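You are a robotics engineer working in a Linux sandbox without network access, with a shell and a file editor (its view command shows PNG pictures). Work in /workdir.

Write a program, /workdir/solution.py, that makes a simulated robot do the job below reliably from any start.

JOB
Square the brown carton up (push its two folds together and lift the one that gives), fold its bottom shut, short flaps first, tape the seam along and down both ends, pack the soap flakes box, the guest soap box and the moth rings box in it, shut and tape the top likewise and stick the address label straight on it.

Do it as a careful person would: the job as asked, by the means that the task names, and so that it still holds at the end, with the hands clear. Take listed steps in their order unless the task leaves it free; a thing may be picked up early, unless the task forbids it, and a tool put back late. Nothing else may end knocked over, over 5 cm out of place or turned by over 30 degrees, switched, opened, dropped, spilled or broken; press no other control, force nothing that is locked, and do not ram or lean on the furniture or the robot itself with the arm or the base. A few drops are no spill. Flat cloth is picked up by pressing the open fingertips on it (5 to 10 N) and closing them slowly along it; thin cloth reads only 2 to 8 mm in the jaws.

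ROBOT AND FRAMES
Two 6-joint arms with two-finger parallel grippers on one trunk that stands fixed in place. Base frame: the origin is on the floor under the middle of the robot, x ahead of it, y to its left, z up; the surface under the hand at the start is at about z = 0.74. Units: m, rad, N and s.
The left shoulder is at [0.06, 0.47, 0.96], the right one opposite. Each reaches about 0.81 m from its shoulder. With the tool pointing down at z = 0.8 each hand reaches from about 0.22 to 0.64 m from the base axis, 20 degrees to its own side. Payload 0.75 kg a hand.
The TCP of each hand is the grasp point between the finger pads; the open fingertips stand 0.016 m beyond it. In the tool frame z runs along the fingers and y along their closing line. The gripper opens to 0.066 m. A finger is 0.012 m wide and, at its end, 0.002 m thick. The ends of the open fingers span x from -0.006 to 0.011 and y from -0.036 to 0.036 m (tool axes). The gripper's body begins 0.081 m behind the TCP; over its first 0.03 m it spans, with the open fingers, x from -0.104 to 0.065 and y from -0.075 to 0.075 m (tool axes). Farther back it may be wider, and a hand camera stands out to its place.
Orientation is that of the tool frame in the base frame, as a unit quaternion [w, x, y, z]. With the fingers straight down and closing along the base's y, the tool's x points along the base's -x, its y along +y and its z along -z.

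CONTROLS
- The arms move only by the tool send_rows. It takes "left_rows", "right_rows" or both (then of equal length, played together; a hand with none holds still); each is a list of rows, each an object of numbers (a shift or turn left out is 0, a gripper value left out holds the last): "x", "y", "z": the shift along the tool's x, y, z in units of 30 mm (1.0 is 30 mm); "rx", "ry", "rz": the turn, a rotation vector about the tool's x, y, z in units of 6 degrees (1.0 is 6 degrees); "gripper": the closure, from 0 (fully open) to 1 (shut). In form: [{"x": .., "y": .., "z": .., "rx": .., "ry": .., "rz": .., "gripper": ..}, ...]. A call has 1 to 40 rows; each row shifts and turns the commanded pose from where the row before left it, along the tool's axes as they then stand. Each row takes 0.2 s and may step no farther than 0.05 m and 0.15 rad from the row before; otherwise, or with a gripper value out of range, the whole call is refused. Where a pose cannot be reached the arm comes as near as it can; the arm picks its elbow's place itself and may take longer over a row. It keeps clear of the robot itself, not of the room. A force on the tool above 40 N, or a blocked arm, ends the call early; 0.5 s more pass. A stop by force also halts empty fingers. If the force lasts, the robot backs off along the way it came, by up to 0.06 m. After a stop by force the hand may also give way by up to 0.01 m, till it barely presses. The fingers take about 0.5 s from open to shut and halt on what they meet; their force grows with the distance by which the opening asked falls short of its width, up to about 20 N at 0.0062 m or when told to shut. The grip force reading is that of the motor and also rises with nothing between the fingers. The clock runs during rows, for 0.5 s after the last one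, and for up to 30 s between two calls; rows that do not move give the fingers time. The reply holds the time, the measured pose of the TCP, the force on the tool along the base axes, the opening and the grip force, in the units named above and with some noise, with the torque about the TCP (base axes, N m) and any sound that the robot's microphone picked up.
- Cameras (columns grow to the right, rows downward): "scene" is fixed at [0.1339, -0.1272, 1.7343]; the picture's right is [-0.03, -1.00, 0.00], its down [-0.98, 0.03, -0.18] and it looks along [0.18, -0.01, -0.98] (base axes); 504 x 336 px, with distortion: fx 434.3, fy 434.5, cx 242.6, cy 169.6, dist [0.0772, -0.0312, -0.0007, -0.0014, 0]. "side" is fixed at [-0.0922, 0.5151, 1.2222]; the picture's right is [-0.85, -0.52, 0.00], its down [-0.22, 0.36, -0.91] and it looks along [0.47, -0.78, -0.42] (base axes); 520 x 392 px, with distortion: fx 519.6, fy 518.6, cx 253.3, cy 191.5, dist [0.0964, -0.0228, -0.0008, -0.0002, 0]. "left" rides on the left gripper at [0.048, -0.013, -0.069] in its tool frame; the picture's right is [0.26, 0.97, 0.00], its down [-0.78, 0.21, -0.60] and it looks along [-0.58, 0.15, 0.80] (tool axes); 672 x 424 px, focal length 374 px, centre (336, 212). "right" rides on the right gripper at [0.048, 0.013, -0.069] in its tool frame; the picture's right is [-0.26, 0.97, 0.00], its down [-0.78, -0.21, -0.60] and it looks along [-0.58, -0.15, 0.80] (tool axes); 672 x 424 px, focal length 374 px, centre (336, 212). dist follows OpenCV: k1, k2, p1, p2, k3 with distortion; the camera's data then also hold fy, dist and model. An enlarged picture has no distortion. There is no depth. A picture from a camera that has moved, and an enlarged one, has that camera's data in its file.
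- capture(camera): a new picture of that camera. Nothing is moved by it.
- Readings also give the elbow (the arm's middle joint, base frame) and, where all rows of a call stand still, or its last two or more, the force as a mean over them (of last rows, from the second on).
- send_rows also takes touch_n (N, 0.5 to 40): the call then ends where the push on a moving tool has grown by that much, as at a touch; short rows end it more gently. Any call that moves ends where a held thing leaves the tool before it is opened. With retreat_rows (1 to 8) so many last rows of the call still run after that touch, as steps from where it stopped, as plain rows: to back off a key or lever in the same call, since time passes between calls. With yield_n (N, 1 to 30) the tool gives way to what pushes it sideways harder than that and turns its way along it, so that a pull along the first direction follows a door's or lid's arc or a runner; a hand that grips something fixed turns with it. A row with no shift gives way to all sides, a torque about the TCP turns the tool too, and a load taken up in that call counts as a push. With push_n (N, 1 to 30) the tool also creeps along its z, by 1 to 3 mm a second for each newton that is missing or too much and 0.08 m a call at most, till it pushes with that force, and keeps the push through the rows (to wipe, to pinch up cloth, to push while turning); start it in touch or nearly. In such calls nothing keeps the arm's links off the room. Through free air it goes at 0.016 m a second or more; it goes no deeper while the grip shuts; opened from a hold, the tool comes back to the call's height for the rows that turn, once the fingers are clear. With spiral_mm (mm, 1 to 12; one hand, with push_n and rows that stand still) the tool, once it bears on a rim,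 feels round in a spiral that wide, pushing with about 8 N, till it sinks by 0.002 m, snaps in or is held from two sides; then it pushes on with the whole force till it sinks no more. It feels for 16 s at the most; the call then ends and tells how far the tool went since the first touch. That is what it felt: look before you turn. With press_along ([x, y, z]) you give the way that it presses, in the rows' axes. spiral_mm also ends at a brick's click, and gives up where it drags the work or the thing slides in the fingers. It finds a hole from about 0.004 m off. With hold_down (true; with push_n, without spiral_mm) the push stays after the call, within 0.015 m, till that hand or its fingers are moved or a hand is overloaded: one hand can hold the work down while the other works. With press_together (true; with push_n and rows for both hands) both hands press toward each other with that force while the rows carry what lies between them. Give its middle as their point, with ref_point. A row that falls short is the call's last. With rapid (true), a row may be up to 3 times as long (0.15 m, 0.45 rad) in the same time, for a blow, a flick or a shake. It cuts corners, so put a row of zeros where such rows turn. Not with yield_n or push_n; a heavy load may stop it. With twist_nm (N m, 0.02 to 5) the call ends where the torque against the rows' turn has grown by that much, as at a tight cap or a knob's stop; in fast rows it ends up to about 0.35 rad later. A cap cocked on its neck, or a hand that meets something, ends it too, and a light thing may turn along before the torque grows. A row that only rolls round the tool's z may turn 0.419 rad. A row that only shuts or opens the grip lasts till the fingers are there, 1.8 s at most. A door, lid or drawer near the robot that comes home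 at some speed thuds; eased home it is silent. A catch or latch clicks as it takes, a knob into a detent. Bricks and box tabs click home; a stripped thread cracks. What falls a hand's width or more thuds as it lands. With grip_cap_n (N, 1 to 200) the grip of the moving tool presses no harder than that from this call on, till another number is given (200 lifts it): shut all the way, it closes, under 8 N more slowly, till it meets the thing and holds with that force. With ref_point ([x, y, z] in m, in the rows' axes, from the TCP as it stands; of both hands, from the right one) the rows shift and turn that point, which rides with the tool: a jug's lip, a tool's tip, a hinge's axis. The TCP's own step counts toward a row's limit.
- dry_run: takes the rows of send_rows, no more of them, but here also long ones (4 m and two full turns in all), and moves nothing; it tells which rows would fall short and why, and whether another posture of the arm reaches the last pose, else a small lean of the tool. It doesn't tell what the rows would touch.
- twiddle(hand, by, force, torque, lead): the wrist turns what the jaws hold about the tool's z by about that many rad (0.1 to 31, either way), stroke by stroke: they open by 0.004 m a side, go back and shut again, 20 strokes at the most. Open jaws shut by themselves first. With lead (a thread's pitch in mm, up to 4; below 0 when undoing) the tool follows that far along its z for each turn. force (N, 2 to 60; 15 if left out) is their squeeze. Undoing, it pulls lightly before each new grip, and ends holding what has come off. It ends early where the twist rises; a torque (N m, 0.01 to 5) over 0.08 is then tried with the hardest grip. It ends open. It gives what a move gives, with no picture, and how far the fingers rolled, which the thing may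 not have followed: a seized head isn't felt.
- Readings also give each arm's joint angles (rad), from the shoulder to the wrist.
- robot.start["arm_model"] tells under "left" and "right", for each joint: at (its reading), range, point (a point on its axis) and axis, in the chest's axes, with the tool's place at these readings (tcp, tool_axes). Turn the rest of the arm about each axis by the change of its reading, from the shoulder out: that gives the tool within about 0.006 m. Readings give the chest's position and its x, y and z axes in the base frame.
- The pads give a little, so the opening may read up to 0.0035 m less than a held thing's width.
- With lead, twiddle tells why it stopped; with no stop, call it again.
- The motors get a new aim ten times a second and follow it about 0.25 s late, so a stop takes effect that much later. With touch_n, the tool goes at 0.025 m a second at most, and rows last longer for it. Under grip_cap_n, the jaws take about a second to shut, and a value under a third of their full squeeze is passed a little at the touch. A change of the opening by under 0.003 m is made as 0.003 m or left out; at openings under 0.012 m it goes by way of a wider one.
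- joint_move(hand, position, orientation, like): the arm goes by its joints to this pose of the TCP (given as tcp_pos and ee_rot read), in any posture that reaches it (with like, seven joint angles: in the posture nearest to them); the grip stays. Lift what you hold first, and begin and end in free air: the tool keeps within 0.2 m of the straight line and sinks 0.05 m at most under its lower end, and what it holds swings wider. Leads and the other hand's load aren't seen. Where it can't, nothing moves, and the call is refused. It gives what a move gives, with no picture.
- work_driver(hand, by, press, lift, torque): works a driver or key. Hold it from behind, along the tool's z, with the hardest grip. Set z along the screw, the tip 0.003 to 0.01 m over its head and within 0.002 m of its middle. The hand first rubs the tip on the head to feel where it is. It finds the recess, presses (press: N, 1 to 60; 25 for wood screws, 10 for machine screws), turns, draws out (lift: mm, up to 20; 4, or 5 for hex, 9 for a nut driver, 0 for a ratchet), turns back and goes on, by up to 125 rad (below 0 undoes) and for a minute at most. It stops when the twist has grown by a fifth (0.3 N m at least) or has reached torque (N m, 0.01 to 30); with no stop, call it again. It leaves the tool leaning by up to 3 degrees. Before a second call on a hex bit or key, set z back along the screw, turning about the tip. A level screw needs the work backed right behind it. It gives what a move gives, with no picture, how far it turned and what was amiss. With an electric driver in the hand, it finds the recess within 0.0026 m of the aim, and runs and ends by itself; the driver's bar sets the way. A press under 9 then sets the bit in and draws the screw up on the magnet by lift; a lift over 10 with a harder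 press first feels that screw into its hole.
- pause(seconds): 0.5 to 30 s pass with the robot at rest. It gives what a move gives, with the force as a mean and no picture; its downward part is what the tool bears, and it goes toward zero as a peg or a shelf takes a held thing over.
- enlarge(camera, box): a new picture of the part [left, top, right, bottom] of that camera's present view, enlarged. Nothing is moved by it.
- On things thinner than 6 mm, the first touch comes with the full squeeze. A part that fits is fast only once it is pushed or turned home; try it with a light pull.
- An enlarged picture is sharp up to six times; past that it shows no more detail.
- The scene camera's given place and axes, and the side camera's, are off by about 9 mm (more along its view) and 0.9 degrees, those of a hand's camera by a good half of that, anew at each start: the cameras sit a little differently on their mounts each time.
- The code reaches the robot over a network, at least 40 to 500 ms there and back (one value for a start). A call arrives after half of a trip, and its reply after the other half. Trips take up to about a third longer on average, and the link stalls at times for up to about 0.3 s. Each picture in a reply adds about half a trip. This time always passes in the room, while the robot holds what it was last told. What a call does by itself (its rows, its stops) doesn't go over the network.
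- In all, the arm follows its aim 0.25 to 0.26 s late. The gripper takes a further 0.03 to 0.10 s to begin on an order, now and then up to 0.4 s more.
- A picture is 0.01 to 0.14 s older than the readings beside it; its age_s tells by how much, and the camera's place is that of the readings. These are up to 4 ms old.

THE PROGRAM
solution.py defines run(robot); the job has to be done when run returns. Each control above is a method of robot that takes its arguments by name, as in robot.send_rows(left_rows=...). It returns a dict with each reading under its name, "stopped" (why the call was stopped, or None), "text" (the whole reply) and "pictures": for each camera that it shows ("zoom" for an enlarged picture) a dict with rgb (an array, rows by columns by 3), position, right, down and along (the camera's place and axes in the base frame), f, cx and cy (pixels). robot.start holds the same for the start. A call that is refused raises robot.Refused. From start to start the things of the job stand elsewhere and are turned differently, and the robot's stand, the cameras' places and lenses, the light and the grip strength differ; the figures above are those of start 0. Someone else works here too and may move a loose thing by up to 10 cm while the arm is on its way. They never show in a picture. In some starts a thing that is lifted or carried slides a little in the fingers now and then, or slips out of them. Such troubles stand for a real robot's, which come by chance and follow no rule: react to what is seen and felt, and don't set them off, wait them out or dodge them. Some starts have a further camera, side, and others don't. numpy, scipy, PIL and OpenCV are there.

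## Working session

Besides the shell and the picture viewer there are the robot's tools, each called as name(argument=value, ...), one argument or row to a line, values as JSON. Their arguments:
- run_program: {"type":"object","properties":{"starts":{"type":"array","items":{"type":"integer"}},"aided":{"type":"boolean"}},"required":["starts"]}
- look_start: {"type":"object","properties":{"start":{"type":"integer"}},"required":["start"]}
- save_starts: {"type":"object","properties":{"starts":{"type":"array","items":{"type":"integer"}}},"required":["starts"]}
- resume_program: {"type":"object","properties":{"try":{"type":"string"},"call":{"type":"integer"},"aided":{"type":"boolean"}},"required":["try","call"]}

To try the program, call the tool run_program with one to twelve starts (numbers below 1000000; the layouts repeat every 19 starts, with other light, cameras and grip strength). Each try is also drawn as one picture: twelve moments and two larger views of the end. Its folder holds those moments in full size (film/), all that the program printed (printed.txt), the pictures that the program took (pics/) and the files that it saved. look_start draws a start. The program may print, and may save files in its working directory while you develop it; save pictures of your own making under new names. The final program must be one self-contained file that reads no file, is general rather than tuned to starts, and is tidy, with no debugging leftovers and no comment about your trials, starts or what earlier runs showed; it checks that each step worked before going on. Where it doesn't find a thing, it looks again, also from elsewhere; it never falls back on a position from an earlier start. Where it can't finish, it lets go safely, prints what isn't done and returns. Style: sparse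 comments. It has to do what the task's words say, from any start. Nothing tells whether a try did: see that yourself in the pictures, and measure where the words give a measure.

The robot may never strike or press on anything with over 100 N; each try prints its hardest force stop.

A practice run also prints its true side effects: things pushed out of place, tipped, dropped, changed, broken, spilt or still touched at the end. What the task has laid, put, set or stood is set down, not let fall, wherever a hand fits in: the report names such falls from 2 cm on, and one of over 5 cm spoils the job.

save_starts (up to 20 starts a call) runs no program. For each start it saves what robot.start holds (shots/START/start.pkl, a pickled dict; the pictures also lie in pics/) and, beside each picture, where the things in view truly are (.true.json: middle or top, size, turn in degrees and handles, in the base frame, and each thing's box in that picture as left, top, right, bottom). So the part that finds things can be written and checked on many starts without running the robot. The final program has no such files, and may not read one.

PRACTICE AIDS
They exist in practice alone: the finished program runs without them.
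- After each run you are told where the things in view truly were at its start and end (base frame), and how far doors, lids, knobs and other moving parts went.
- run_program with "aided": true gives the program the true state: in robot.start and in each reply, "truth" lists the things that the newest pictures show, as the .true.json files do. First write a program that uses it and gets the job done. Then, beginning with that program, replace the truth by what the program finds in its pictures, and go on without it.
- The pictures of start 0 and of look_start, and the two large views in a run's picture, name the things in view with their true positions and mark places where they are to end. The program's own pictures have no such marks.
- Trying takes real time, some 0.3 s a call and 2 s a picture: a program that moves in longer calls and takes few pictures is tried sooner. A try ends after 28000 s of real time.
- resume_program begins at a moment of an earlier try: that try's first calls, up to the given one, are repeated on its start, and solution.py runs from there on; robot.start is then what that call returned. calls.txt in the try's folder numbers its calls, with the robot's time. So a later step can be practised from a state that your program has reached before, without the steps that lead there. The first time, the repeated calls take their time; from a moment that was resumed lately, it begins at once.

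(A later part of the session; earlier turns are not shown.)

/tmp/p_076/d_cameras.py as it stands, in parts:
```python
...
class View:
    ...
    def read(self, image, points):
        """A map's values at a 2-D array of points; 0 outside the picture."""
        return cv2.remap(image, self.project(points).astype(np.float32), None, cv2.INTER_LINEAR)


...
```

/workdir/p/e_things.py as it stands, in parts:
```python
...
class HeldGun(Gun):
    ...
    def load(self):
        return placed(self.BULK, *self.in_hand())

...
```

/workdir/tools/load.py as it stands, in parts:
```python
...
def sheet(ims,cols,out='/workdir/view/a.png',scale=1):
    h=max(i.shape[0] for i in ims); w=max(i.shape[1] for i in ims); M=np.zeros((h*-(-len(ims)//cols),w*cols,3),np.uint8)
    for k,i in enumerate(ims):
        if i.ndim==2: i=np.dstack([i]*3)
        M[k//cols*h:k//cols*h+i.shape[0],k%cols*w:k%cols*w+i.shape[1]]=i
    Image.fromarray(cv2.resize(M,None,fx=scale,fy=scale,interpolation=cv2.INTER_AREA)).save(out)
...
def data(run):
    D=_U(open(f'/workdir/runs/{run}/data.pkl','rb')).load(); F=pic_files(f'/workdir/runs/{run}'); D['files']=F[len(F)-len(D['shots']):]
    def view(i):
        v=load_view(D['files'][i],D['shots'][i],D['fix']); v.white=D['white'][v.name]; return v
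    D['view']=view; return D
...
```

```bash
cd /workdir && cat p/h_planning.py p/x_dev.py && cat /tmp/t9.py /tmp/t7.py; ls runs | tail -8; ls runs/081_start12; cat tools/load.py
```

```text
# ---------------------------------------------------------------- choosing variants and places

ENOUGH = 0.015
Choice = collections.namedtuple('Choice', 'thing slack needs cost')


def rate(room, stroke, floor=-1.0):
    """Gives a stroke its roomiest variant and joint path, and tells its slack; anything below the floor is as bad."""
    hand, tool, best = stroke.hand, stroke.tool(), floor
    stroke.path = None
    for rank, variant in enumerate(stroke.make.variants):
        cap = ENOUGH - 0.0003 * rank
        if best >= cap:
            break
        poses = [pose for phase in stroke.phases(variant).values() for pose in phase]
        for q in postures(hand, fill({hand: poses}, 0.04, 0.3)[hand]):
            q -= 2 * np.pi * np.round((q.max(0) + q.min(0)) / (4 * np.pi))
            if min(cap, spare_reach(q - room.arms.offset[hand])) > best:
                slack = min(cap, room.slack(hand, thinned(q), tool, stroke.touches())) - 0.0001 * (q[0, 4] < 0)
                if slack > best:
                    best, stroke.variant, stroke.path = slack, variant, q
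    stroke.slack = best
    return best


def thinned(q, spacing=0.025):
    way = np.r_[0, np.cumsum(norm(np.diff(q, axis=0) * LEVER))]
    return q[np.r_[np.unique(way // spacing, return_index=True)[1], -1]]


def rate_all(room, needs, floor=-1.0, order=None):
    """The least slack among needs: strokes, solids that the carton sweeps, or plain numbers."""
    least, order = ENOUGH, order or list(range(len(needs)))
    for i in list(order):
        need = needs[i]
        least = min(least, rate(room, need, floor) if isinstance(need, Stroke) else
                    room.spare(need, ('carton',)) if isinstance(need, np.ndarray) else need)
        if least <= floor:
            order.insert(0, order.pop(order.index(i)))
            break
    return least


def best_of(room, options, needs, found=None):
    """The best of (cost, option) pairs by the slack of what each needs, less its cost."""
    best, order = found or Choice(None, -1.0, [], 0), []
    for cost, option in sorted(options, key=lambda pair: pair[0]):
        if ENOUGH - 0.003 - cost <= best.slack - best.cost:
            break
        wanted = needs(option)
        order = order or list(range(len(wanted)))
        floor = best.slack - best.cost + cost
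        slack = rate_all(room, wanted, floor, order)
        if slack > floor + 1e-9:
            best = Choice(option, slack, wanted, cost)
    if best.thing is None:
        raise Trouble('no place within reach')
    return best


def best_place(room, wish, needs, turning=1):
    """Searches around a wished place, from coarse to fine."""
    def around(centre, xs, ys, turns):
        for dx, dy, turn in itertools.product(xs, ys, np.unique(turning * turns)):
            thing = centre.but(x=centre.x + dx, y=centre.y + dy, yaw=centre.yaw + turn)
            yield 0.04 * norm(thing.at() - wish.at()) + 0.0002 * abs(thing.yaw - wish.yaw), thing
    best = best_of(room, around(wish, sweep(-0.048, 0.072, 0.024), sweep(-0.105, 0.105, 0.035), vec(0, -12, 12)), needs)
    for size in (1, 1, 0.5):
        best = best_of(room, around(best.thing, *(size * vec(0, -step, step) for step in (0.01, 0.016, 6))), needs, best)
    return best


def on_table(room, carton):
    return corners(carton.solids()[::3])[..., 0].min() - room.near_edge - 0.008


def needs_to_square(room, c):
    square = c.but(wall=90)
    return [on_table(room, c), joined([c.solids(), square.solids(), c.but(wall=45).solids()]),
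            Stroke(brace, 'left', square), Stroke(lift_fold, 'right', c), Stroke(stop_fold, 'left', c)]


def needs_to_shut(room, c):
    return [on_table(room, c), c.solids(), *(Stroke(make, 'left', c) for make in (pinch_long, hold_short, hold_long)),
            *(Stroke(make, 'right', c) for make in (span_shorts, push_long))]


def needs_to_pack(room, c):
    boxes = [Box(name=name, size=size, x=0.35, y=0.3, yaw=-90) for name, (size, _) in BOXES.items()]
    return [c.flaps(-58, -58).solids(), *(Stroke(pack_box, 'left', box, c) for box in boxes), *needs_to_shut(room, c.flaps(-26, -23)),
            *(Stroke(make, hand, c) for make in (spread_long, spread_short) for hand in HANDS)]


def needs_to_tape(room, c):
    held = HeldGun(z=0.016)
    return [on_table(room, c), c.solids(), Stroke(tape_right, 'right', c, held), Stroke(tape_left, 'right', c, held),
            Stroke(hold_edge, 'left', c), Stroke(hold_end, 'left', c)]


def clamping(start, via, end, turn):
    return [Stroke(carry, hand, start, via, end, turn) for hand in HANDS]


def needs_to_carry(start, via, end, turn):
    return [carry_sweep(start, via, end, turn), *clamping(start, via, end, turn)]


def needs_to_shift(room, make, hands, start, end):
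    """For one of the ways to move the carton without turning it over."""
    if make is carry:
        return needs_to_carry(start, start, end, 0)
    spare = [room.spare(c.solids(), ('carton', 'platform')) for c in sliding(start, end)]
    return [min(spare[2:]) - min(spare[0] - 0.008, 0.006), *(Stroke(make, hand, start, end) for hand in hands)]


def label_spot(c):
    return Label(x=c.at(0, LABEL_SIDE)[0], y=c.at(0, LABEL_SIDE)[1], z=c.z, height=c.height + 0.0035, yaw=c.yaw - 90)


def needs_to_label(room, c, label):
    return [on_table(room, c), c.solids(), Stroke(take_label, 'left', label, c), Stroke(press_label, 'right', c, label_spot(c))]


def plan_places(room, flat, label):
    """A choice of where the carton is to be for each step."""
    plan = {}
    inverted = flat.but(lying=False, wall=90, legs=0).flaps(0, 0)
    upright = inverted.but(legs=90)

    def choose(name, carton, x, y, needs):
        plan[name] = best_place(room, carton.but(x=x, y=y, yaw=-90), needs)
        return plan[name].thing
    shut = choose('bottom', inverted.but(wall=84, left=44), 0.335, -0.02, lambda c: needs_to_shut(room, c))
    lying = choose('square', flat.but(lying=True, wall=2, legs=0).flaps(0, 0), 0.35, -0.03,
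                   lambda c: needs_to_square(room, c) + clamping(c.but(wall=85), shut, shut, 90)).but(wall=85, left=45)
    choose('stand', lying, *lying.towards(shut, 0.5).at()[:2], lambda via: needs_to_carry(lying, via, shut, 90))
    pack = choose('top', upright, 0.335, -0.02, lambda c: needs_to_pack(room, c))
    taped = choose('bottom tape', inverted.flaps(90, 90), 0.33, -0.11, lambda c: needs_to_tape(room, c))
    choose('turn over', taped, 0.34, -0.1, lambda via: needs_to_carry(via, via, pack, 180))
    taped = choose('top tape', upright.flaps(90, 90), 0.33, -0.11, lambda c: needs_to_tape(room, c))
    choose('label', taped, taped.x, taped.y, lambda c: needs_to_label(room, c, label))
    return plan


def swept(needs):
    """What the needs pass through near the table."""
    solids = joined(need if isinstance(need, np.ndarray) else arm_shape(need.hand, thinned(need.path), need.tool()).reshape(-1, 5, 3)
                    for need in needs if not isinstance(need, float))
    return solids[corners(solids)[..., 2].min(1) < TABLE + 0.11]


def parking(room, box, carton, busy):
    """A choice of a spot where a box is out of the way of what is busy, and from where it can be packed."""
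    def options():
        for x, y, yaw in itertools.product(sweep(room.near_edge + 0.04, 0.62, 0.025), sweep(0.1, room.left_edge - 0.04, 0.025),
                                           (-90, 0, -180, -45, -135, 90)):
            yield 0.01 * math.hypot(x - 0.35, y - 0.3), box.but(x=x, y=y, yaw=yaw)

    def needs(spot):
        solids = spot.solids()
        x, y, _ = corners(solids)[0].T
        return [min(x.min() - room.near_edge, room.left_edge - y.max()) - 0.005, gaps(solids[None], busy).min() - 0.015,
                room.spare(solids, (box.name,)) - 0.015, Stroke(park_box, 'left', spot, spot), Stroke(pack_box, 'left', spot, carton)]
    return best_of(room, options(), needs)


def run(robot):
    import pickle, io, base64, time, traceback, zlib
    G = globals(); out = open('log.txt', 'w'); shots = []; looks = []; trace = []
    class Rec:
        def __init__(s, r): s.r = r; s.n = 0; s.Refused = r.Refused; s.start = r.start; s.truth = {}; s.tag = ''; s.clock = 0
        def __getattr__(s, k):
            def f(**kw):
                try: r = getattr(s.r, k)(**kw)
                except s.Refused as e: say('REFUSED', k, e); raise
                s.n += 1; s.clock = r.get('clock', s.clock)
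                for t in r.get('truth') or []: s.truth[t['name']] = dict(t, call=s.n)
                if 'left_width' in r:
                    heard = [l for l in r['text'].split('\n') if l.startswith('heard')]
                    trace.append((s.n, s.tag, k, {a: b for a, b in r.items() if a not in ('truth', 'text', 'pictures')}, heard))
                    if k != 'pause' or heard or r.get('stopped'):
                        F = lambda h: np.round(r[h + '_wrist_force']).astype(int).tolist()
                        say('  ', s.tag, k[:5], *(f"{h[0].upper()}{F(h)} w{r[h + '_width'] * 1000:.1f}" for h in HANDS if h + '_rows' in kw or kw.get('hand') == h), *heard)
                if r.get('stopped') or 'out of reach' in r['text']: say('STOP', k, r['stopped'], [l for l in r['text'].split('\n') if 'reach' in l])
                return r
            return f
    rec = Rec(robot)
    import builtins
    def say(*a): builtins.print(rec.n, *a, file=out, flush=True)
    class P(pickle.Pickler):
        def persistent_id(s, o):
            if o is rec: return '*'
            if callable(o) and G.get(getattr(o, '__name__', None)) is o and getattr(o, '__module__', None) == __name__: return o.__name__
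    class U(pickle.Unpickler):
        def persistent_load(s, k): return rec if k == '*' else G[k]
    def dumps(o): b = io.BytesIO(); P(b).dump(o); return b.getvalue()
    import builtins; G['print'] = lambda *a: (say('NOTE', rec.tag, *a), builtins.print(rec.n, rec.tag, *a))
    locate0, best0 = locate, best_fit
    take0, refine0, search0, look0, do0, ready0, views0 = Eyes.take, refine, search, Worker.look, Worker.do, Worker.ready, Worker.views_of
    def take(s, name, box=None):
        v = take0(s, name, box); v.shot = len(shots); shots.append((rec.n, name, v.given, v.robot_shape)); return v
    def keep(f, views, cover): rec.fit = f.thing.but(), f.share, [v.shot for v in views], None, cover; return f
    def locate1(thing, views, cover): return keep(locate0(thing, views, cover), views, cover)
    def best1(guesses, views, cover=NOTHING): return keep(best0(guesses, views, cover), views, cover)
    def show(t): return f'{t.x * 1000:.0f},{t.y * 1000:.0f},{t.yaw:.1f}' + (f' w{t.wall:.0f} n{t.near:.0f} r{t.right:.0f} f{t.far:.0f} l{t.left:.0f}' if isinstance(t, Carton) else '')
    def truth(t):
        T = {k: v for k, v in rec.truth.items() if v['call'] > rec.n - 5}; o = T.get({'carton': 'brown carton', 'tape gun': 'red tape gun'}.get(t.name, t.name))
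        s = f"{o['centre']} {o['yaw']} t{o['tilt']}" if o else '-'
        if t.name == 'carton':
            end = 'top' if t.legs else 'bottom'; now = lambda k: '%.0f' % T['brown carton ' + k]['now'] if 'brown carton ' + k in T else '?'
            s += ' w' + now('left wall') + '/' + now('right wall') + ' ' + ' '.join(k[0].upper() + now(f'{k} {end} flap') for k in ('front', 'right', 'back', 'left'))
        return s
    def look(s, thing, *a, **k):
        before = thing.but(); rec.fit = None; first = len(shots)
        try: return look0(s, thing, *a, **k)
        finally:
            if rec.fit: looks.append((rec.n, rec.tag, before, thing.but(), rec.fit, dict(rec.truth), list(range(first, len(shots)))))
            say(f'LOOK#{len(looks) - 1}', thing.name, show(before), '->', show(rec.fit[0]) if rec.fit else '', f'share {rec.fit[1]:.2f}' if rec.fit else '', ''.join(shots[i][1][0] for i in range(first, len(shots))), '| T', truth(thing))
    def do(s, phase, *strokes, **k): rec.tag = strokes[0].make.__name__ + '.' + phase; return do0(s, phase, *strokes, **k)
    def ready(s, *strokes, **k):
        rec.tag = 'to ' + strokes[0].make.__name__
        try: return ready0(s, *strokes, **k)
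        finally: say('READY', *(f'{t.make.__name__} {t.hand} {t.variant} {1000 * (t.slack or 0):.0f}' for t in strokes))
    measure0 = Job.measure_gun; rec.best = 0
    def refine1(*a): f = refine0(*a); rec.best = max(rec.best, f.share); return f
    G['refine'] = refine1
    def measure(s):
        before = s.held.but(); first = len(shots); rec.best = 0
        try: return measure0(s)
        finally:
            h = s.held; g = rec.truth.get('red tape gun'); p, R = s.arms.pose('right'); t = ''
            if g and g.get('handles'):
                a, d = R.T @ (np.array(g['handles'][0]) - p), R.T @ (np.array(g['centre']) - g['handles'][0]); t = (a * 1000).round(), round(math.degrees(math.atan2(-d[0], d[2])), 1)
            if h and len(shots) > first:
                say(f'GUN#{len(looks)} {h.x * 1000:.1f},{h.y * 1000:.1f},{h.z * 1000:.1f} swing {h.swing:.1f} share {rec.best:.2f} | T', t)
                looks.append((rec.n, rec.tag, before, h.but(), None, dict(rec.truth), list(range(first, len(shots)))))
    Eyes.take, Worker.look, Worker.do, Worker.ready, Job.measure_gun, G['locate'], G['best_fit'] = take, look, do, ready, measure, locate1, best1
    recover0, seek0 = Job.recover, Worker.seek
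    def recover(s):
        rec.tag = 'recover'; recover0(s); say('RECOVERED', *(f'{t.name[:4]} {show(t)} T {truth(t)};' for t in s.things.values()))
    def seek(s, t, v):
        try: seek0(s, t, v)
        finally: say('SEEK', t.name, show(t), getattr(t, 'size', ''), '| T', truth(t))
    Job.recover, Worker.seek = recover, seek
    if RESUME and robot.start.get('clock') != 0:
        r = robot.pause(seconds=0.5); far = lambda j: sum(np.abs(np.subtract(j[0].arms.last[h + '_joint angles'], r[h + '_joint angles'])).sum() for h in HANDS)
        job, first, rec.n = min((U(io.BytesIO(zlib.decompress(base64.b64decode(b)))).load() for b in RESUME), key=far); rec.n += 1
    else:
        job, first = Job(rec), 0
    t0 = time.time(); status = 'finished'
    try:
        for i, (what, step, *args) in list(enumerate(job.steps()))[first:LAST]:
            open(f'state{i}.pkl', 'wb').write(dumps((job, i, rec.n))); say(f'STEP {i} {what} clock {rec.clock:.0f} real {time.time() - t0:.0f}')
            job.attempt(step, *args)
        open(f'state{i + 1}.pkl', 'wb').write(dumps((job, i + 1, rec.n)))
    except Exception as e:
        status = f'{i} {what}: {e!r}'; say('FAILED', rec.tag, traceback.format_exc()[-700:])
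        try: job.arms.pause(); [job.eyes.take(n) for n in (*job.eyes.fixed, *HANDS)]
        except Exception: pass
    finally:
        open('data.pkl', 'wb').write(dumps(dict(shots=shots, looks=looks, trace=trace, fix=job.eyes.fix, white=job.eyes.white, truth=rec.truth)))
    builtins.print(status, f'| call {rec.n} real {time.time() - t0:.0f}')
exec(open('/workdir/tools/load.py').read())
D=data('080_start12'); idx=[i for i,s in enumerate(D['shots']) if 838<=s[0]<=843]; ids=D['looks'][-1][6]
sheet([D['view'](i).rgb for i in idx[:3]+ids[1:2]],2,scale=.8)
exec(open('/workdir/tools/load.py').read())
for run in sys.argv[1:]:
    D=data(run); L=D['looks']; T=D['trace']
    for j,(n,tag,k,r,heard) in enumerate(T):
        if tag=='tape_left.press':
            held=[l for l in L if l[0]<n and isinstance(l[3],HeldGun)][-1][3]; c=[l for l in L if l[0]<n and isinstance(l[3],Carton)][-1][3]; c2=[l for l in L if l[0]>n and isinstance(l[3],Carton)][0][3]
            out=[]
            for n2,tag2,k2,r2,h2 in T[j:j+3]:
                A=Arms.__new__(Arms); A.last=r2; p,R=forward('right',A.read_joints('right')+D['fix']['right'][6:]); o,Q=held.in_hand()
                rol=(p+R@(o+Q@Gun.ROLLER)-c.at())@c.axes*1e3; ax=R@Q[:,0]@c.axes
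                out.append('%s(%.0f,%.0f,%.0f l%.0f Fy%.0f w%.1f r%d)'%(tag2[10],rol[0]+120.5,rol[1],rol[2],math.degrees(math.atan2(-ax[0],-ax[2])),r2['right_wrist_force'][1],r2['right_width']*1e3,''.join(h2).count('rip')))
            print(run[9:],n,'z%.0f s%.0f'%(held.z*1e3,held.swing),*out,'moved',((c2.at()-c.at())@c.axes*1e3).round()[:2],'%.0f'%(c2.yaw-c.yaw))
078_start5
078_start6
078_start7
078_start8
078_start9
079_start12
080_start12
081_start12
calls.txt
data.pkl
film
film.png
log.txt
pics
printed.txt
solution.py
state12.pkl
import pickle,glob,json,sys,time
from PIL import Image
exec(''.join(open(f).read() for f in sorted(glob.glob('/workdir/p/[a-j]_*.py'))))
np.set_printoptions(precision=3,suppress=True,linewidth=200)
def pic_files(d): return sorted((f for f in glob.glob(f'{d}/pics/*.png') if not f.split('/')[-1].startswith('000_')),key=lambda f:int(f.split('/')[-1].split('_')[0]))
def load_view(f,shot,fix):
    n,name,given,shape=shot[:4]
    p=json.load(open(f[:-3]+'json')); p['rgb']=np.array(Image.open(f).convert('RGB'))
    return View(name,p,given,fix[name],shape,None)
def load_survey(s):
    d=sorted(glob.glob(f'/workdir/runs/*_start{s}/survey.pkl'))[-1][:-11]; shots,fix,cloud,truth=pickle.load(open(d+'/survey.pkl','rb'))
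    V=[load_view(f,x,fix) for f,x in zip(pic_files(d),shots)]
    for n in fix:
        w=table_tint([v for v in V if v.name==n])
        for v in V:
            if v.name==n: v.white=w
    return V,fix,cloud,truth
def sheet(ims,cols,out='/workdir/view/a.png',scale=1):
    h=max(i.shape[0] for i in ims); w=max(i.shape[1] for i in ims); M=np.zeros((h*-(-len(ims)//cols),w*cols,3),np.uint8)
    for k,i in enumerate(ims):
        if i.ndim==2: i=np.dstack([i]*3)
        M[k//cols*h:k//cols*h+i.shape[0],k%cols*w:k%cols*w+i.shape[1]]=i
    Image.fromarray(cv2.resize(M,None,fx=scale,fy=scale,interpolation=cv2.INTER_AREA)).save(out)
def draw(view,*things,colour=(0,255,0)):
    im=view.rgb.copy()
    for t in things:
        e=Edges(t,view,0.006)
        for p,sil in zip(view.project(e.points),e.outer): cv2.circle(im,tuple(int(round(a)) for a in p),0,colour if sil else (255,255,0),-1)
    return im
def load_things(s):
    T,leaflet,edges,fix=pickle.load(open(f'/workdir/shots/{s}/things.pkl','rb'))
    return {n:globals()[c](**v) for n,(c,v) in T.items()},leaflet,edges,fix
def make_room(s):
    exec(open('/workdir/tools/dry.py').read(),D:={})
    things,leaflet,edges,fix=load_things(s); arms=Arms(D['Fake'](globals(),s)); room=Room(arms)
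    for h in HANDS: arms.offset[h]=fix[h][6:]
    room.near_edge,room.left_edge=edges; room.put('leaflet',leaflet)
    for n in('label feeder','tape gun'): room.put(n,things[n].bulk(),0.015)
    return room,things
exec(''.join(open(f).read() for f in sorted(glob.glob('/workdir/p/[k-l]_*.py'))))
class _U(pickle.Unpickler):
    def persistent_load(s,k): return None if k=='*' else globals()[k]
def state(run,i): return _U(open(f'/workdir/runs/{run}/state{i}.pkl','rb')).load()[0]
def data(run):
    D=_U(open(f'/workdir/runs/{run}/data.pkl','rb')).load(); F=pic_files(f'/workdir/runs/{run}'); D['files']=F[len(F)-len(D['shots']):]
    def view(i):
        v=load_view(D['files'][i],D['shots'][i],D['fix']); v.white=D['white'][v.name]; return v
    D['view']=view; return D
def low(room,needs): return [(n.make.__name__+n.hand[0] if isinstance(n,Stroke) else i, round(1000*v)) for i,n in enumerate(needs) if (v:=(rate(room,n) if isinstance(n,Stroke) else room.spare(n,('carton',)) if isinstance(n,np.ndarray) else n))<0.01]
def tips(D,a,b,hands=HANDS):
    """true fingertip middle after calls a..b"""
    for n,tag,k,r,heard in D['trace']:
        if a<=n<=b and k!='pause':
            out=[]
            for h in hands:
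                A=Arms.__new__(Arms); A.last=r; p,R=forward(h,A.read_joints(h)+D['fix'][h][6:])
                out+=[h[0].upper(),((p+R@vec(.0035,0,.016))*1000).round(1),'y',R[:,1].round(2),'F',np.round(r[h+'_wrist_force'])]
            print(n,tag,*out,*heard)
def topview(sets,scale=450):
    """sets: [(solids,colour)]; picture: up=+x, left=+y"""
    im=np.full((int(.7*scale),int(1.4*scale),3),255,np.uint8)
    for S,col in sets:
        for P in corners(S):
            P=P[P[:,2]<9]; cv2.polylines(im,[cv2.convexHull(np.column_stack([(0.6-P[:,1])*scale,(0.8-P[:,0])*scale]).astype(np.int32))],True,col,1)
    return im
```

```bash
cd /workdir && grep -n "tape_left\|hold_edge\|GUN\|NOTE" runs/081_start12/log.txt | head -40 | cut -c1-200; export OMP_NUM_THREADS=1; python /tmp/t7.py 081_start12 080_start12 078_start12 078_start11 078_start1 078_start2 078_start3 078_start5 078_start6 078_start7 078_start8 078_start10 2>&1 | cut -c1-200 | tail -40; sed -i 's/080_start12/081_start12/' /tmp/t9.py; python - <<'E'
exec(open('/workdir/tools/load.py').read())
D=data('081_start12'); print([(i,s[0],s[1]) for i,s in enumerate(D['shots'])][-16:])
E
```

```text
25:795 GUN#4 0.2,0.0,18.6 swing 1.8 share 0.44 | T (array([-3.,  3., 16.]), 2.7)
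50:828 GUN#8 0.2,0.0,21.8 swing 0.3 share 0.47 | T (array([-3.,  3., 18.]), 1.4)
51:829    to hold_edge send_ R[1, 0, -8] w22.6
52:830    to hold_edge send_ L[-1, 11, -1] w66.0
53:830 READY hold_edge left {'sign': 1} 15
55:834    hold_edge.near send_ L[-2, 10, 2] w66.0
56:835    hold_edge.press send_ L[0, -1, 18] w66.0
57:836    to tape_left send_ R[0, 0, -1] w22.4
58:836 READY tape_left right {} 15
59:837    tape_left.near send_ R[-4, -6, -5] w21.8
60:838    tape_left.press send_ R[7, 15, -4] w23.0 heard: rip
61:838 NOTE tape_left.press 16 0.028 heard: rip 0.023
62:843    tape_left.press send_ R[7, 17, -2] w23.0
63:844    tape_left.press send_ R[9, 19, -1] w23.0
64:845    tape_left.press send_ R[7, 16, -3] w23.0
65:846    tape_left.press send_ R[8, 16, 0] w23.0
66:847    tape_left.press send_ R[-8, -5, -9] w22.8
67:848    tape_left.press send_ R[-5, -4, -5] w22.8
68:849    tape_left.press send_ R[-9, -9, -10] w22.8
69:850    tape_left.press send_ R[-9, -10, -12] w22.6
70:851    tape_left.top send_ R[7, 6, 6] w22.8 heard: snap, rip, rip, rip
71:852    tape_left.away send_ R[2, 1, -9] w21.6 heard: snap
72:853    hold_edge.away send_ L[1, 1, -5] w66.0
76:863 GUN#11 0.8,0.0,22.7 swing 0.8 share 0.45 | T (array([-3.,  4., 22.]), 1.2)
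90:879 NOTE to watch tape is missing on the left; trying again
12 838 z22 s0 p(36,-10,-41 l11 Fy15 w23.0 r1) p(36,-10,-41 l11 Fy16 w23.0 r0) p(38,-14,-36 l12 Fy17 w23.0 r0) moved [ 6. -2.] -2
12 839 z22 s0 p(36,-10,-41 l11 Fy16 w23.0 r0) p(38,-14,-36 l12 Fy17 w23.0 r0) p(38,-15,-27 l13 Fy19 w23.0 r0) moved [ 6. -2.] -2
12 843 z22 s0 p(38,-14,-36 l12 Fy17 w23.0 r0) p(38,-15,-27 l13 Fy19 w23.0 r0) p(38,-15,-17 l14 Fy16 w23.0 r0) moved [ 6. -2.] -2
12 844 z22 s0 p(38,-15,-27 l13 Fy19 w23.0 r0) p(38,-15,-17 l14 Fy16 w23.0 r0) p(38,-12,-6 l15 Fy16 w23.0 r0) moved [ 6. -2.] -2
12 845 z22 s0 p(38,-15,-17 l14 Fy16 w23.0 r0) p(38,-12,-6 l15 Fy16 w23.0 r0) p(40,-9,-1 l15 Fy-5 w22.8 r0) moved [ 6. -2.] -2
12 846 z22 s0 p(38,-12,-6 l15 Fy16 w23.0 r0) p(40,-9,-1 l15 Fy-5 w22.8 r0) p(39,-7,-1 l15 Fy-4 w22.8 r0) moved [ 6. -2.] -2
12 847 z22 s0 p(40,-9,-1 l15 Fy-5 w22.8 r0) p(39,-7,-1 l15 Fy-4 w22.8 r0) p(38,-8,-3 l15 Fy-9 w22.8 r0) moved [ 6. -2.] -2
12 848 z22 s0 p(39,-7,-1 l15 Fy-4 w22.8 r0) p(38,-8,-3 l15 Fy-9 w22.8 r0) p(37,-5,-1 l14 Fy-10 w22.6 r0) moved [ 6. -2.] -2
12 849 z22 s0 p(38,-8,-3 l15 Fy-9 w22.8 r0) p(37,-5,-1 l14 Fy-10 w22.6 r0) t(139,2,4 l24 Fy6 w22.8 r3) moved [ 6. -2.] -2
12 850 z22 s0 p(37,-5,-1 l14 Fy-10 w22.6 r0) t(139,2,4 l24 Fy6 w22.8 r3) a(228,-3,89 l39 Fy1 w21.6 r0) moved [ 6. -2.] -2
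12 839 z20 s1 p(30,-8,-39 l11 Fy-2 w22.8 r1) p(30,-8,-39 l11 Fy-2 w22.8 r0) w(31,-9,-5 l15 Fy16 w22.8 r0) moved [-0. -1.] -0
12 840 z20 s1 p(30,-8,-39 l11 Fy-2 w22.8 r0) w(31,-9,-5 l15 Fy16 w22.8 r0) e(35,-5,2 l15 Fy-7 w22.8 r0) moved [-0. -1.] -0
12 371 z22 s3 p(28,-9,-37 l11 Fy3 w22.8 r1) w(35,-6,-5 l15 Fy7 w22.8 r1) e(37,-3,5 l15 Fy-9 w22.4 r0) moved [ 4. -3.] -1
12 837 z21 s1 p(30,-10,-38 l11 Fy-6 w22.8 r0) w(31,-12,-8 l15 Fy15 w22.8 r0) e(36,-6,3 l15 Fy-10 w22.6 r0) moved [ 0. -1.] -0
12 911 z21 s7 p(30,-7,-37 l11 Fy-1 w23.0 r0) w(35,-6,-3 l15 Fy14 w22.8 r0) e(37,-2,3 l15 Fy-7 w22.4 r0) moved [-0.  0.] 0
12 985 z20 s7 p(29,-7,-36 l11 Fy-3 w23.0 r0) w(35,-8,-2 l15 Fy15 w22.8 r0) e(37,-2,4 l15 Fy-10 w22.4 r0) moved [-0.  0.] 0
12 1059 z21 s7 p(29,-8,-34 l11 Fy-4 w22.8 r0) w(36,-8,-1 l15 Fy14 w22.8 r0) e(38,-1,5 l15 Fy-10 w22.4 r0) moved [-1.  0.] 0
12 1133 z19 s7 p(29,-6,-34 l11 Fy-5 w23.0 r0) w(34,-6,-3 l15 Fy14 w22.8 r0) e(39,0,4 l15 Fy-11 w22.4 r0) moved [-0. -0.] 0
11 369 z15 s0 p(29,-7,-38 l11 Fy-2 w22.9 r0) w(33,-7,-4 l15 Fy7 w22.9 r0) e(37,-2,3 l14 Fy-11 w22.6 r0) moved [ 3. -3.] -1
11 471 z9 s-1 p(30,-7,-38 l11 Fy-2 w22.9 r1) w(31,-9,-8 l15 Fy12 w22.9 r1) e(36,-3,4 l15 Fy-8 w22.7 r0) moved [ 3. -6.] -2
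1 373 z30 s-8 p(31,-8,-38 l11 Fy-0 w22.7 r1) w(31,-11,-8 l15 Fy13 w23.0 r0) e(37,-3,2 l15 Fy2 w22.7 r1) moved [-0. -1.] 0
1 680 z23 s-10 p(30,-11,-35 l11 Fy-3 w22.7 r1) w(31,-14,-5 l15 Fy14 w23.0 r1) e(36,-5,5 l15 Fy-8 w22.7 r0) moved [-0. -1.] -0
2 363 z13 s3 p(30,-8,-37 l11 Fy10 w22.8 r1) w(31,-10,-6 l15 Fy20 w22.8 r1) e(34,-4,6 l15 Fy-7 w22.8 r0) moved [40. -5.] -3
2 692 z13 s4 p(29,-9,-34 l11 Fy5 w23.0 r1) w(29,-12,-9 l15 Fy18 w23.0 r0) e(36,-2,5 l15 Fy2 w22.8 r0) moved [-0. -2.] -0
3 396 z20 s-1 p(29,-8,-36 l11 Fy-3 w23.0 r1) w(31,-8,-4 l15 Fy13 w23.0 r2) e(36,-3,4 l15 Fy-8 w22.8 r0) moved [-0. -3.] -1
3 862 z16 s-1 p(28,-9,-37 l11 Fy-2 w23.0 r1) w(31,-13,-4 l15 Fy11 w23.0 r0) e(35,-4,4 l15 Fy2 w22.8 r0) moved [-2. -1.] 0
5 364 z16 s-1 p(33,-8,-37 l11 Fy-3 w22.9 r1) w(34,-9,-9 l15 Fy18 w22.9 r1) e(39,-3,4 l14 Fy-1 w22.7 r0) moved [ 5. -2.] -1
5 729 z18 s-1 p(28,-12,-34 l11 Fy-3 w22.9 r1) w(35,-8,-1 l15 Fy12 w22.9 r1) e(39,-4,6 l14 Fy-9 w22.4 r0) moved [ 3. -1.] -1
6 360 z10 s6 p(27,-6,-39 l11 Fy1 w22.8 r1) w(30,-6,-10 l15 Fy10 w22.8 r1) e(33,-2,3 l15 Fy-9 w22.8 r0) moved [ 0. -4.] -1
6 676 z15 s2 p(27,-8,-37 l11 Fy4 w22.8 r1) w(31,-6,-1 l16 Fy15 w22.8 r1) e(33,-5,3 l15 Fy-7 w22.8 r0) moved [-1. -2.] -0
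7 374 z18 s-6 p(30,-9,-40 l11 Fy-3 w23.1 r1) w(33,-10,-9 l15 Fy18 w23.1 r2) e(37,-5,2 l14 Fy-7 w23.0 r0) moved [ 3. -3.] -1
7 664 z17 s-2 p(29,-12,-36 l11 Fy-3 w23.1 r1) w(30,-17,-8 l15 Fy19 w23.1 r0) e(34,-6,4 l15 Fy-8 w23.0 r0) moved [-0. -1.] -0
8 416 z18 s-4 p(32,-8,-37 l11 Fy-6 w22.9 r1) w(34,-6,-4 l15 Fy13 w22.7 r1) e(36,-4,4 l15 Fy-10 w22.4 r1) moved [ 5. -3.] -1
8 711 z17 s-5 p(28,-10,-38 l11 Fy-3 w22.9 r1) w(32,-9,-3 l16 Fy13 w22.9 r1) e(36,-6,1 l15 Fy-7 w22.7 r0) moved [-0. -1.] -0
10 409 z17 s1 p(34,-8,-37 l11 Fy-5 w22.9 r1) w(35,-10,-8 l14 Fy18 w22.9 r0) e(37,-4,3 l15 Fy2 w22.6 r0) moved [ 5. -2.] -1
10 705 z11 s-1 p(30,-7,-36 l11 Fy-2 w22.9 r1) w(31,-15,-9 l15 Fy13 w22.9 r0) e(33,-5,6 l15 Fy-7 w22.9 r1) moved [36. -3.] -2
[(24, 855, 'scene'), (25, 856, 'left'), (26, 857, 'right'), (27, 861, 'scene'), (28, 862, 'left'), (29, 863, 'right'), (30, 871, 'scene'), (31, 872, 'left'), (32, 873, 'right'), (33, 877, 'scene'), (34, 878, 'left'), (35, 879, 'right'), (36, 881, 'scene'), (37, 882, 'side'), (38, 883, 'left'), (39, 884, 'right')]
```

```bash
cd /workdir && cat p/c_arms.py
```

```text
# ---------------------------------------------------------------- moving the arms

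STICTION = vec(3.4, 15, 7.5, 4, 5, 4) * 1e-3
NOTHING = joined([])


def sag(q):
    return vec(0, -0.012 - 0.057 * (0.06 * math.cos(q[1]) + 0.3 * math.sin(q[1])), -0.006, 0, 0, 0)


def eased(path):
    """Slows the end of a joint path so that the arm does not overshoot."""
    return np.vstack([path[:-1], path[-2] + np.outer([0.62, 0.88, 1], path[-1] - path[-2])])


class Arms:
    """Drives the arms in true joint angles, which are the read ones plus a calibrated offset."""

    def __init__(self, robot):
        self.robot, self.last = robot, robot.start
        self.offset = {hand: np.zeros(6) for hand in HANDS}
        self.width = {hand: self.last[hand + '_width'] for hand in HANDS}
        self.load = {hand: NOTHING for hand in HANDS}
        self.sent, self.aim, self.drag, self.bias, self.unsure = {}, {}, {}, {}, {}
        self.heard = ''
        for hand in HANDS:
            self.resync(hand)

    def call(self, name, **arguments):
        self.last = getattr(self.robot, name)(**arguments)
        self.heard += ''.join(line for line in self.last['text'].splitlines() if line.startswith('heard'))
        if self.last['stopped'] or 'out of reach' in self.last['text']:
            for hand in HANDS:
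                if name == 'pause' or hand + '_rows' in arguments or hand == arguments.get('hand'):
                    self.resync(hand)
            return False
        return True

    def pause(self):
        return self.call('pause', seconds=0.5)

    def read_pose(self, hand):
        w, x, y, z = self.last[hand + '_ee_rot']
        return np.array(self.last[hand + '_tcp_pos']), Rotation.from_quat([x, y, z, w]).as_matrix()

    def read_joints(self, hand):
        coarse = np.delete(self.last[hand + '_joint angles'], 2)
        fine = nearest_posture(hand, [self.read_pose(hand)], coarse)
        return fine[0] if fine is not None and np.abs(fine[0] - coarse).max() < 0.012 else coarse

    def joints(self, hand):
        return self.read_joints(hand) + self.offset[hand]

    def pose(self, hand):
        return forward(hand, self.joints(hand))

    def goal(self, hand):
        return forward(hand, self.aim[hand])

    def opening(self, hand):
        return self.last[hand + '_width']

    def force(self, hand):
        return np.array(self.last[hand + '_wrist_force'])

    def tool_shape(self, hand, width=None):
        return joined([hand_shape(hand, max(self.width[hand], self.opening(hand)) if width is None else width),
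                       self.load[hand]])

    def shape(self, hand):
        return arm_shape(hand, self.joints(hand), self.tool_shape(hand))

    def resync(self, hand):
        self.sent[hand], self.aim[hand] = self.read_pose(hand), self.joints(hand)
        self.drag[hand], self.bias[hand], self.unsure[hand] = np.zeros(6), np.zeros(6), True

    def command(self, hand, q):
        """The pose to ask for so that the joints come to rest at q, despite weight and friction."""
        self.drag[hand] = np.clip(self.drag[hand] + (q - self.aim[hand]) / 0.003, -1, 1)
        self.aim[hand] = q
        return q - self.offset[hand] + sag(q) + STICTION * self.drag[hand] + self.bias[hand]

    def swing(self, hand, q):
        """One move by the joints; it also fixes what the commanded pose is."""
        asked = self.command(hand, q)
        self.sent[hand], self.unsure[hand] = forward(hand, asked), False
        x, y, z, w = Rotation.from_matrix(self.sent[hand][1]).as_quat().tolist()
        try:
            return self.call('joint_move', hand=hand, position=self.sent[hand][0].tolist(), orientation=[w, x, y, z],
                             like=np.insert(asked, 2, 0).tolist())
        except self.robot.Refused:
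            self.resync(hand)
            return False

    def follow(self, paths, widths=(), **options):
        """Plays joint paths of equal length, a row for each entry. False if the robot stopped early."""
        self.width.update(widths)
        rows = {hand: [] for hand in paths}
        for entry in zip(*paths.values()):
            poses = {hand: forward(hand, self.command(hand, q)) for hand, q in zip(paths, entry)}
            n = max(steps_between(self.sent[hand], poses[hand], 0.049, 0.147) for hand in paths)
            for hand in paths:
                for p, R in blend(self.sent[hand], poses[hand], np.arange(1, n + 1) / n):
                    p0, R0 = self.sent[hand]
                    values = [*(p - p0) @ R0 / 0.03, *np.degrees(turn_of(R0.T @ R)) / 6]
                    row = dict(zip(('x', 'y', 'z', 'rx', 'ry', 'rz'), map(float, values)))
                    if hand in widths:
                        row['gripper'] = float(np.clip(1 - widths[hand] / OPEN, 0, 1))
                    rows[hand].append(row)
                    self.sent[hand] = p0 + R0 @ vec(*values[:3]) * 0.03, R0 @ turned(np.radians(values[3:]) * 6)
        return all(self.call('send_rows', **{hand + '_rows': part[i:i + 40] for hand, part in rows.items()}, **options)
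                   for i in range(0, max(map(len, rows.values())), 40))

    def grip(self, hand, width, **options):
        return self.follow({hand: [self.aim[hand]]}, {hand: width}, **options)

    def trace(self, tracks, step, turn=0.12):
        """Joint paths from the present aim through pose lists."""
        n = max(map(len, tracks.values()))
        dense = fill({hand: [self.goal(hand), *track, *track[-1:] * (n - len(track))]
                      for hand, track in tracks.items()}, step, turn)
        paths = {hand: nearest_posture(hand, poses, self.aim[hand]) for hand, poses in dense.items()}
        for hand, q in paths.items():
            if q is None or joint_room(q[1:] - self.offset[hand]) < -0.03:
                raise Trouble(f'the {hand} hand cannot reach where it has to go')
        return paths

    def move(self, tracks, step, turn):
        return self.follow({hand: eased(q)[1:] for hand, q in self.trace(tracks, step, turn).items()})

    def relax(self):
        self.bias = {hand: np.zeros(6) for hand in HANDS}

    def correct(self, hand, free):
        """Leans the command against a load, so that the fingertips keep their aim across a direction."""
        (p, R), (P, Q) = self.pose(hand), self.goal(hand)
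        error = P + 0.016 * Q[:, 2] - p - 0.016 * R[:, 2]
        twist = np.r_[error - free * (error @ free), turn_of(Q @ R.T)]
        self.bias[hand] = self.bias[hand] + 0.8 * np.linalg.lstsq(jacobian(hand, self.joints(hand)), twist, 1e-2)[0]


class Room:
    """Known obstacles, and collision-free joint paths among them."""

    def __init__(self, arms):
        self.arms = arms
        self.things = {'table': (block((-0.2, -2, 0.5), (2, 2, TABLE)), 0.02), 'platform': (PLATFORM, 0.025),
                       'behind': (block((-0.6, -0.3, 0.8), (0.0, 0.3, 2)), 0.02)}
        self.random = np.random.default_rng(0)

    def put(self, name, solids, margin=0.025):
        self.things[name] = solids, margin

    def obstacles(self, without=()):
        kept = [thing for name, thing in self.things.items() if name not in without]
        return joined(solids for solids, _ in kept), np.concatenate([[m] * len(solids) for solids, m in kept])

    def clearance(self, hand, q, tool_shape, obstacles):
        """Gaps between an arm's parts, but the upper arm, and obstacles along a joint path."""
        shape = arm_shape(hand, q, tool_shape)
        own = gaps(shape[:, ARM_PARTS + 1:], np.concatenate([shape[:, :3], np.broadcast_to(self.base(hand), (len(q), 1, 5, 3))], 1))
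        return gaps(shape[:, 1:], obstacles), own.min((1, 2))

    @staticmethod
    def base(hand):
        return solid(SHOULDER[hand] - 0.04 * Z, (0.075, 0.075, 0.1))

    def route(self, hand, goal):
        """Corner points of a path from the present aim to a goal, by a two-way random tree."""
        arms, start = self.arms, self.arms.aim[hand]
        tool, other = arms.tool_shape(hand), arms.shape(OTHER[hand])
        solids, margins = self.obstacles()
        solids, margins = joined([solids, other]), np.r_[np.maximum(margins, 0.022), [0.04] * len(other)]
        at_ends, own_at_ends = self.clearance(hand, np.array([start, goal]), tool, solids)
        low, high = LOW + arms.offset[hand] + 0.06, HIGH + arms.offset[hand] - 0.06

        def length(a, b):
            return norm((a - b) * LEVER)

        def free_share(a, b):
            q = np.linspace(a, b, 2 + int(length(a, b) / 0.015))
            for first in range(1, len(q), 12):
                part = q[first:first + 12]
                gap, own = self.clearance(hand, part, tool, solids)
                need = margins
                for end, there in zip((start, goal), at_ends):
                    need = np.minimum(need, there - 0.003 + 0.1 * length(part, end)[:, None, None])
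                blocked = (gap < need).any((1, 2)) | (own < min(0.01, own_at_ends.min() - 0.003))
                if blocked.any():
                    return (first + blocked.argmax() - 1) / (len(q) - 1)
            return 1

        def free(a, b):
            return free_share(a, b) == 1

        def grow(tree, target):
            nearest = min(tree, key=lambda path: length(path[-1], target))
            share = free_share(nearest[-1], target)
            if share > 0:
                tree.append(nearest + [target if share == 1 else nearest[-1] + (target - nearest[-1]) * share * 0.7])
                return tree[-1]

        trees, path = ([[start]], [[goal]]), [start, goal] if free(start, goal) else None
        for i in range(1500):
            if path:
                break
            tree, spread = trees[i % 2], self.random.uniform(0.03, 0.15 + 0.0003 * i)
            centre = start + (goal - start) * self.random.uniform() if i % 4 < 2 else tree[self.random.integers(len(tree))][-1]
            sample = centre + self.random.normal(0, spread, 6) / np.maximum(LEVER, 0.3)
            one = grow(tree, np.clip(sample, low, high))
            two = one and grow(trees[1 - i % 2], one[-1])
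            if two and length(one[-1], two[-1]) < 1e-9:
                path = (one + two[-2::-1])[::1 - 2 * (i % 2)]
        if not path:
            raise Trouble(f'no free way for the {hand} hand')
        for _ in range(25 if len(path) > 2 else 0):
            i, j = np.sort(self.random.integers(len(path) - 1, size=2))
            a, b = (path[k] + (path[k + 1] - path[k]) * self.random.uniform() for k in (i, j))
            if i < j and free(a, b):
                path[i + 1:j + 1] = [a, b]
        for i in range(len(path) - 2, 0, -1):
            if free(path[i - 1], path[i + 1]):
                del path[i]
        return path

    def travel(self, hand, goal):
        """Moves a hand through free air; the wrist's singularity is crossed by a joint move."""
        arms = self.arms
        arms.bias[hand] = np.zeros(6)
        if arms.unsure[hand]:
            arms.swing(hand, arms.joints(hand))
        corners_, path = self.route(hand, goal), [arms.aim[hand]]
        for a, b in zip(corners_, corners_[1:]):
            n = max(norm((a - b) * LEVER) / 0.05, np.abs(a - b).max() / 0.13)
            path += list(eased(np.linspace(a, b, 2 + int(n)))[1:])
        path = np.array(path)
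        singular = np.abs(path[:, 4] - arms.offset[hand][4]) < 0.15
        awkward = singular[1:] | singular[:-1]
        for by_joints, group in itertools.groupby(range(1, len(path)), key=lambda i: awkward[i - 1]):
            part = path[list(group)]
            stops = part[::-8][::-1]
            if not (all(arms.swing(hand, q) for q in stops) if by_joints else arms.follow({hand: part})):
                raise Trouble(f'the {hand} hand was stopped on its way')
        if np.abs(arms.joints(hand) - goal).max() > 0.1 and not arms.swing(hand, goal):
            raise Trouble(f'the {hand} hand did not arrive')

    def slack(self, hand, q, tool, without=()):
        """How much room a joint path has to spare, in metres: to obstacles and, scaled, to joint limits."""
        solids, margins = self.obstacles((*without, 'table', 'platform'))
        read = q - self.arms.offset[hand]
        gap, own = self.clearance(hand, q, tool, solids)
        platform = gaps(arm_shape(hand, read, tool[:BODY_PARTS + FINGER_PARTS])[:, 2:], PLATFORM).min()
        table = corners(arm_shape(hand, q, tool[:BODY_PARTS]))[..., 2].min() - TABLE
        return min((gap - margins + 0.015).min(), own.min(), platform - 0.002, table, spare_reach(read))

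    def spare(self, solids, without=()):
        others, margins = self.obstacles((*without, 'table'))
        return (gaps(solids[None], others) - margins + 0.015).min()
```

```bash
cd /workdir && export OMP_NUM_THREADS=1; python - <<'E'
exec(open('/workdir/tools/load.py').read())
D=data('081_start12'); print([(i,s[0],s[1]) for i,s in enumerate(D['shots'])][16:28])
idx=[i for i,s in enumerate(D['shots']) if 838<=s[0]<=843]
sheet([D['view'](i).rgb for i in idx[:3]+[34]],2,scale=1)
E
```

```text
[(16, 826, 'scene'), (17, 827, 'left'), (18, 828, 'right'), (19, 832, 'scene'), (20, 833, 'left'), (21, 840, 'left'), (22, 841, 'scene'), (23, 842, 'side'), (24, 855, 'scene'), (25, 856, 'left'), (26, 857, 'right'), (27, 861, 'scene')]
```

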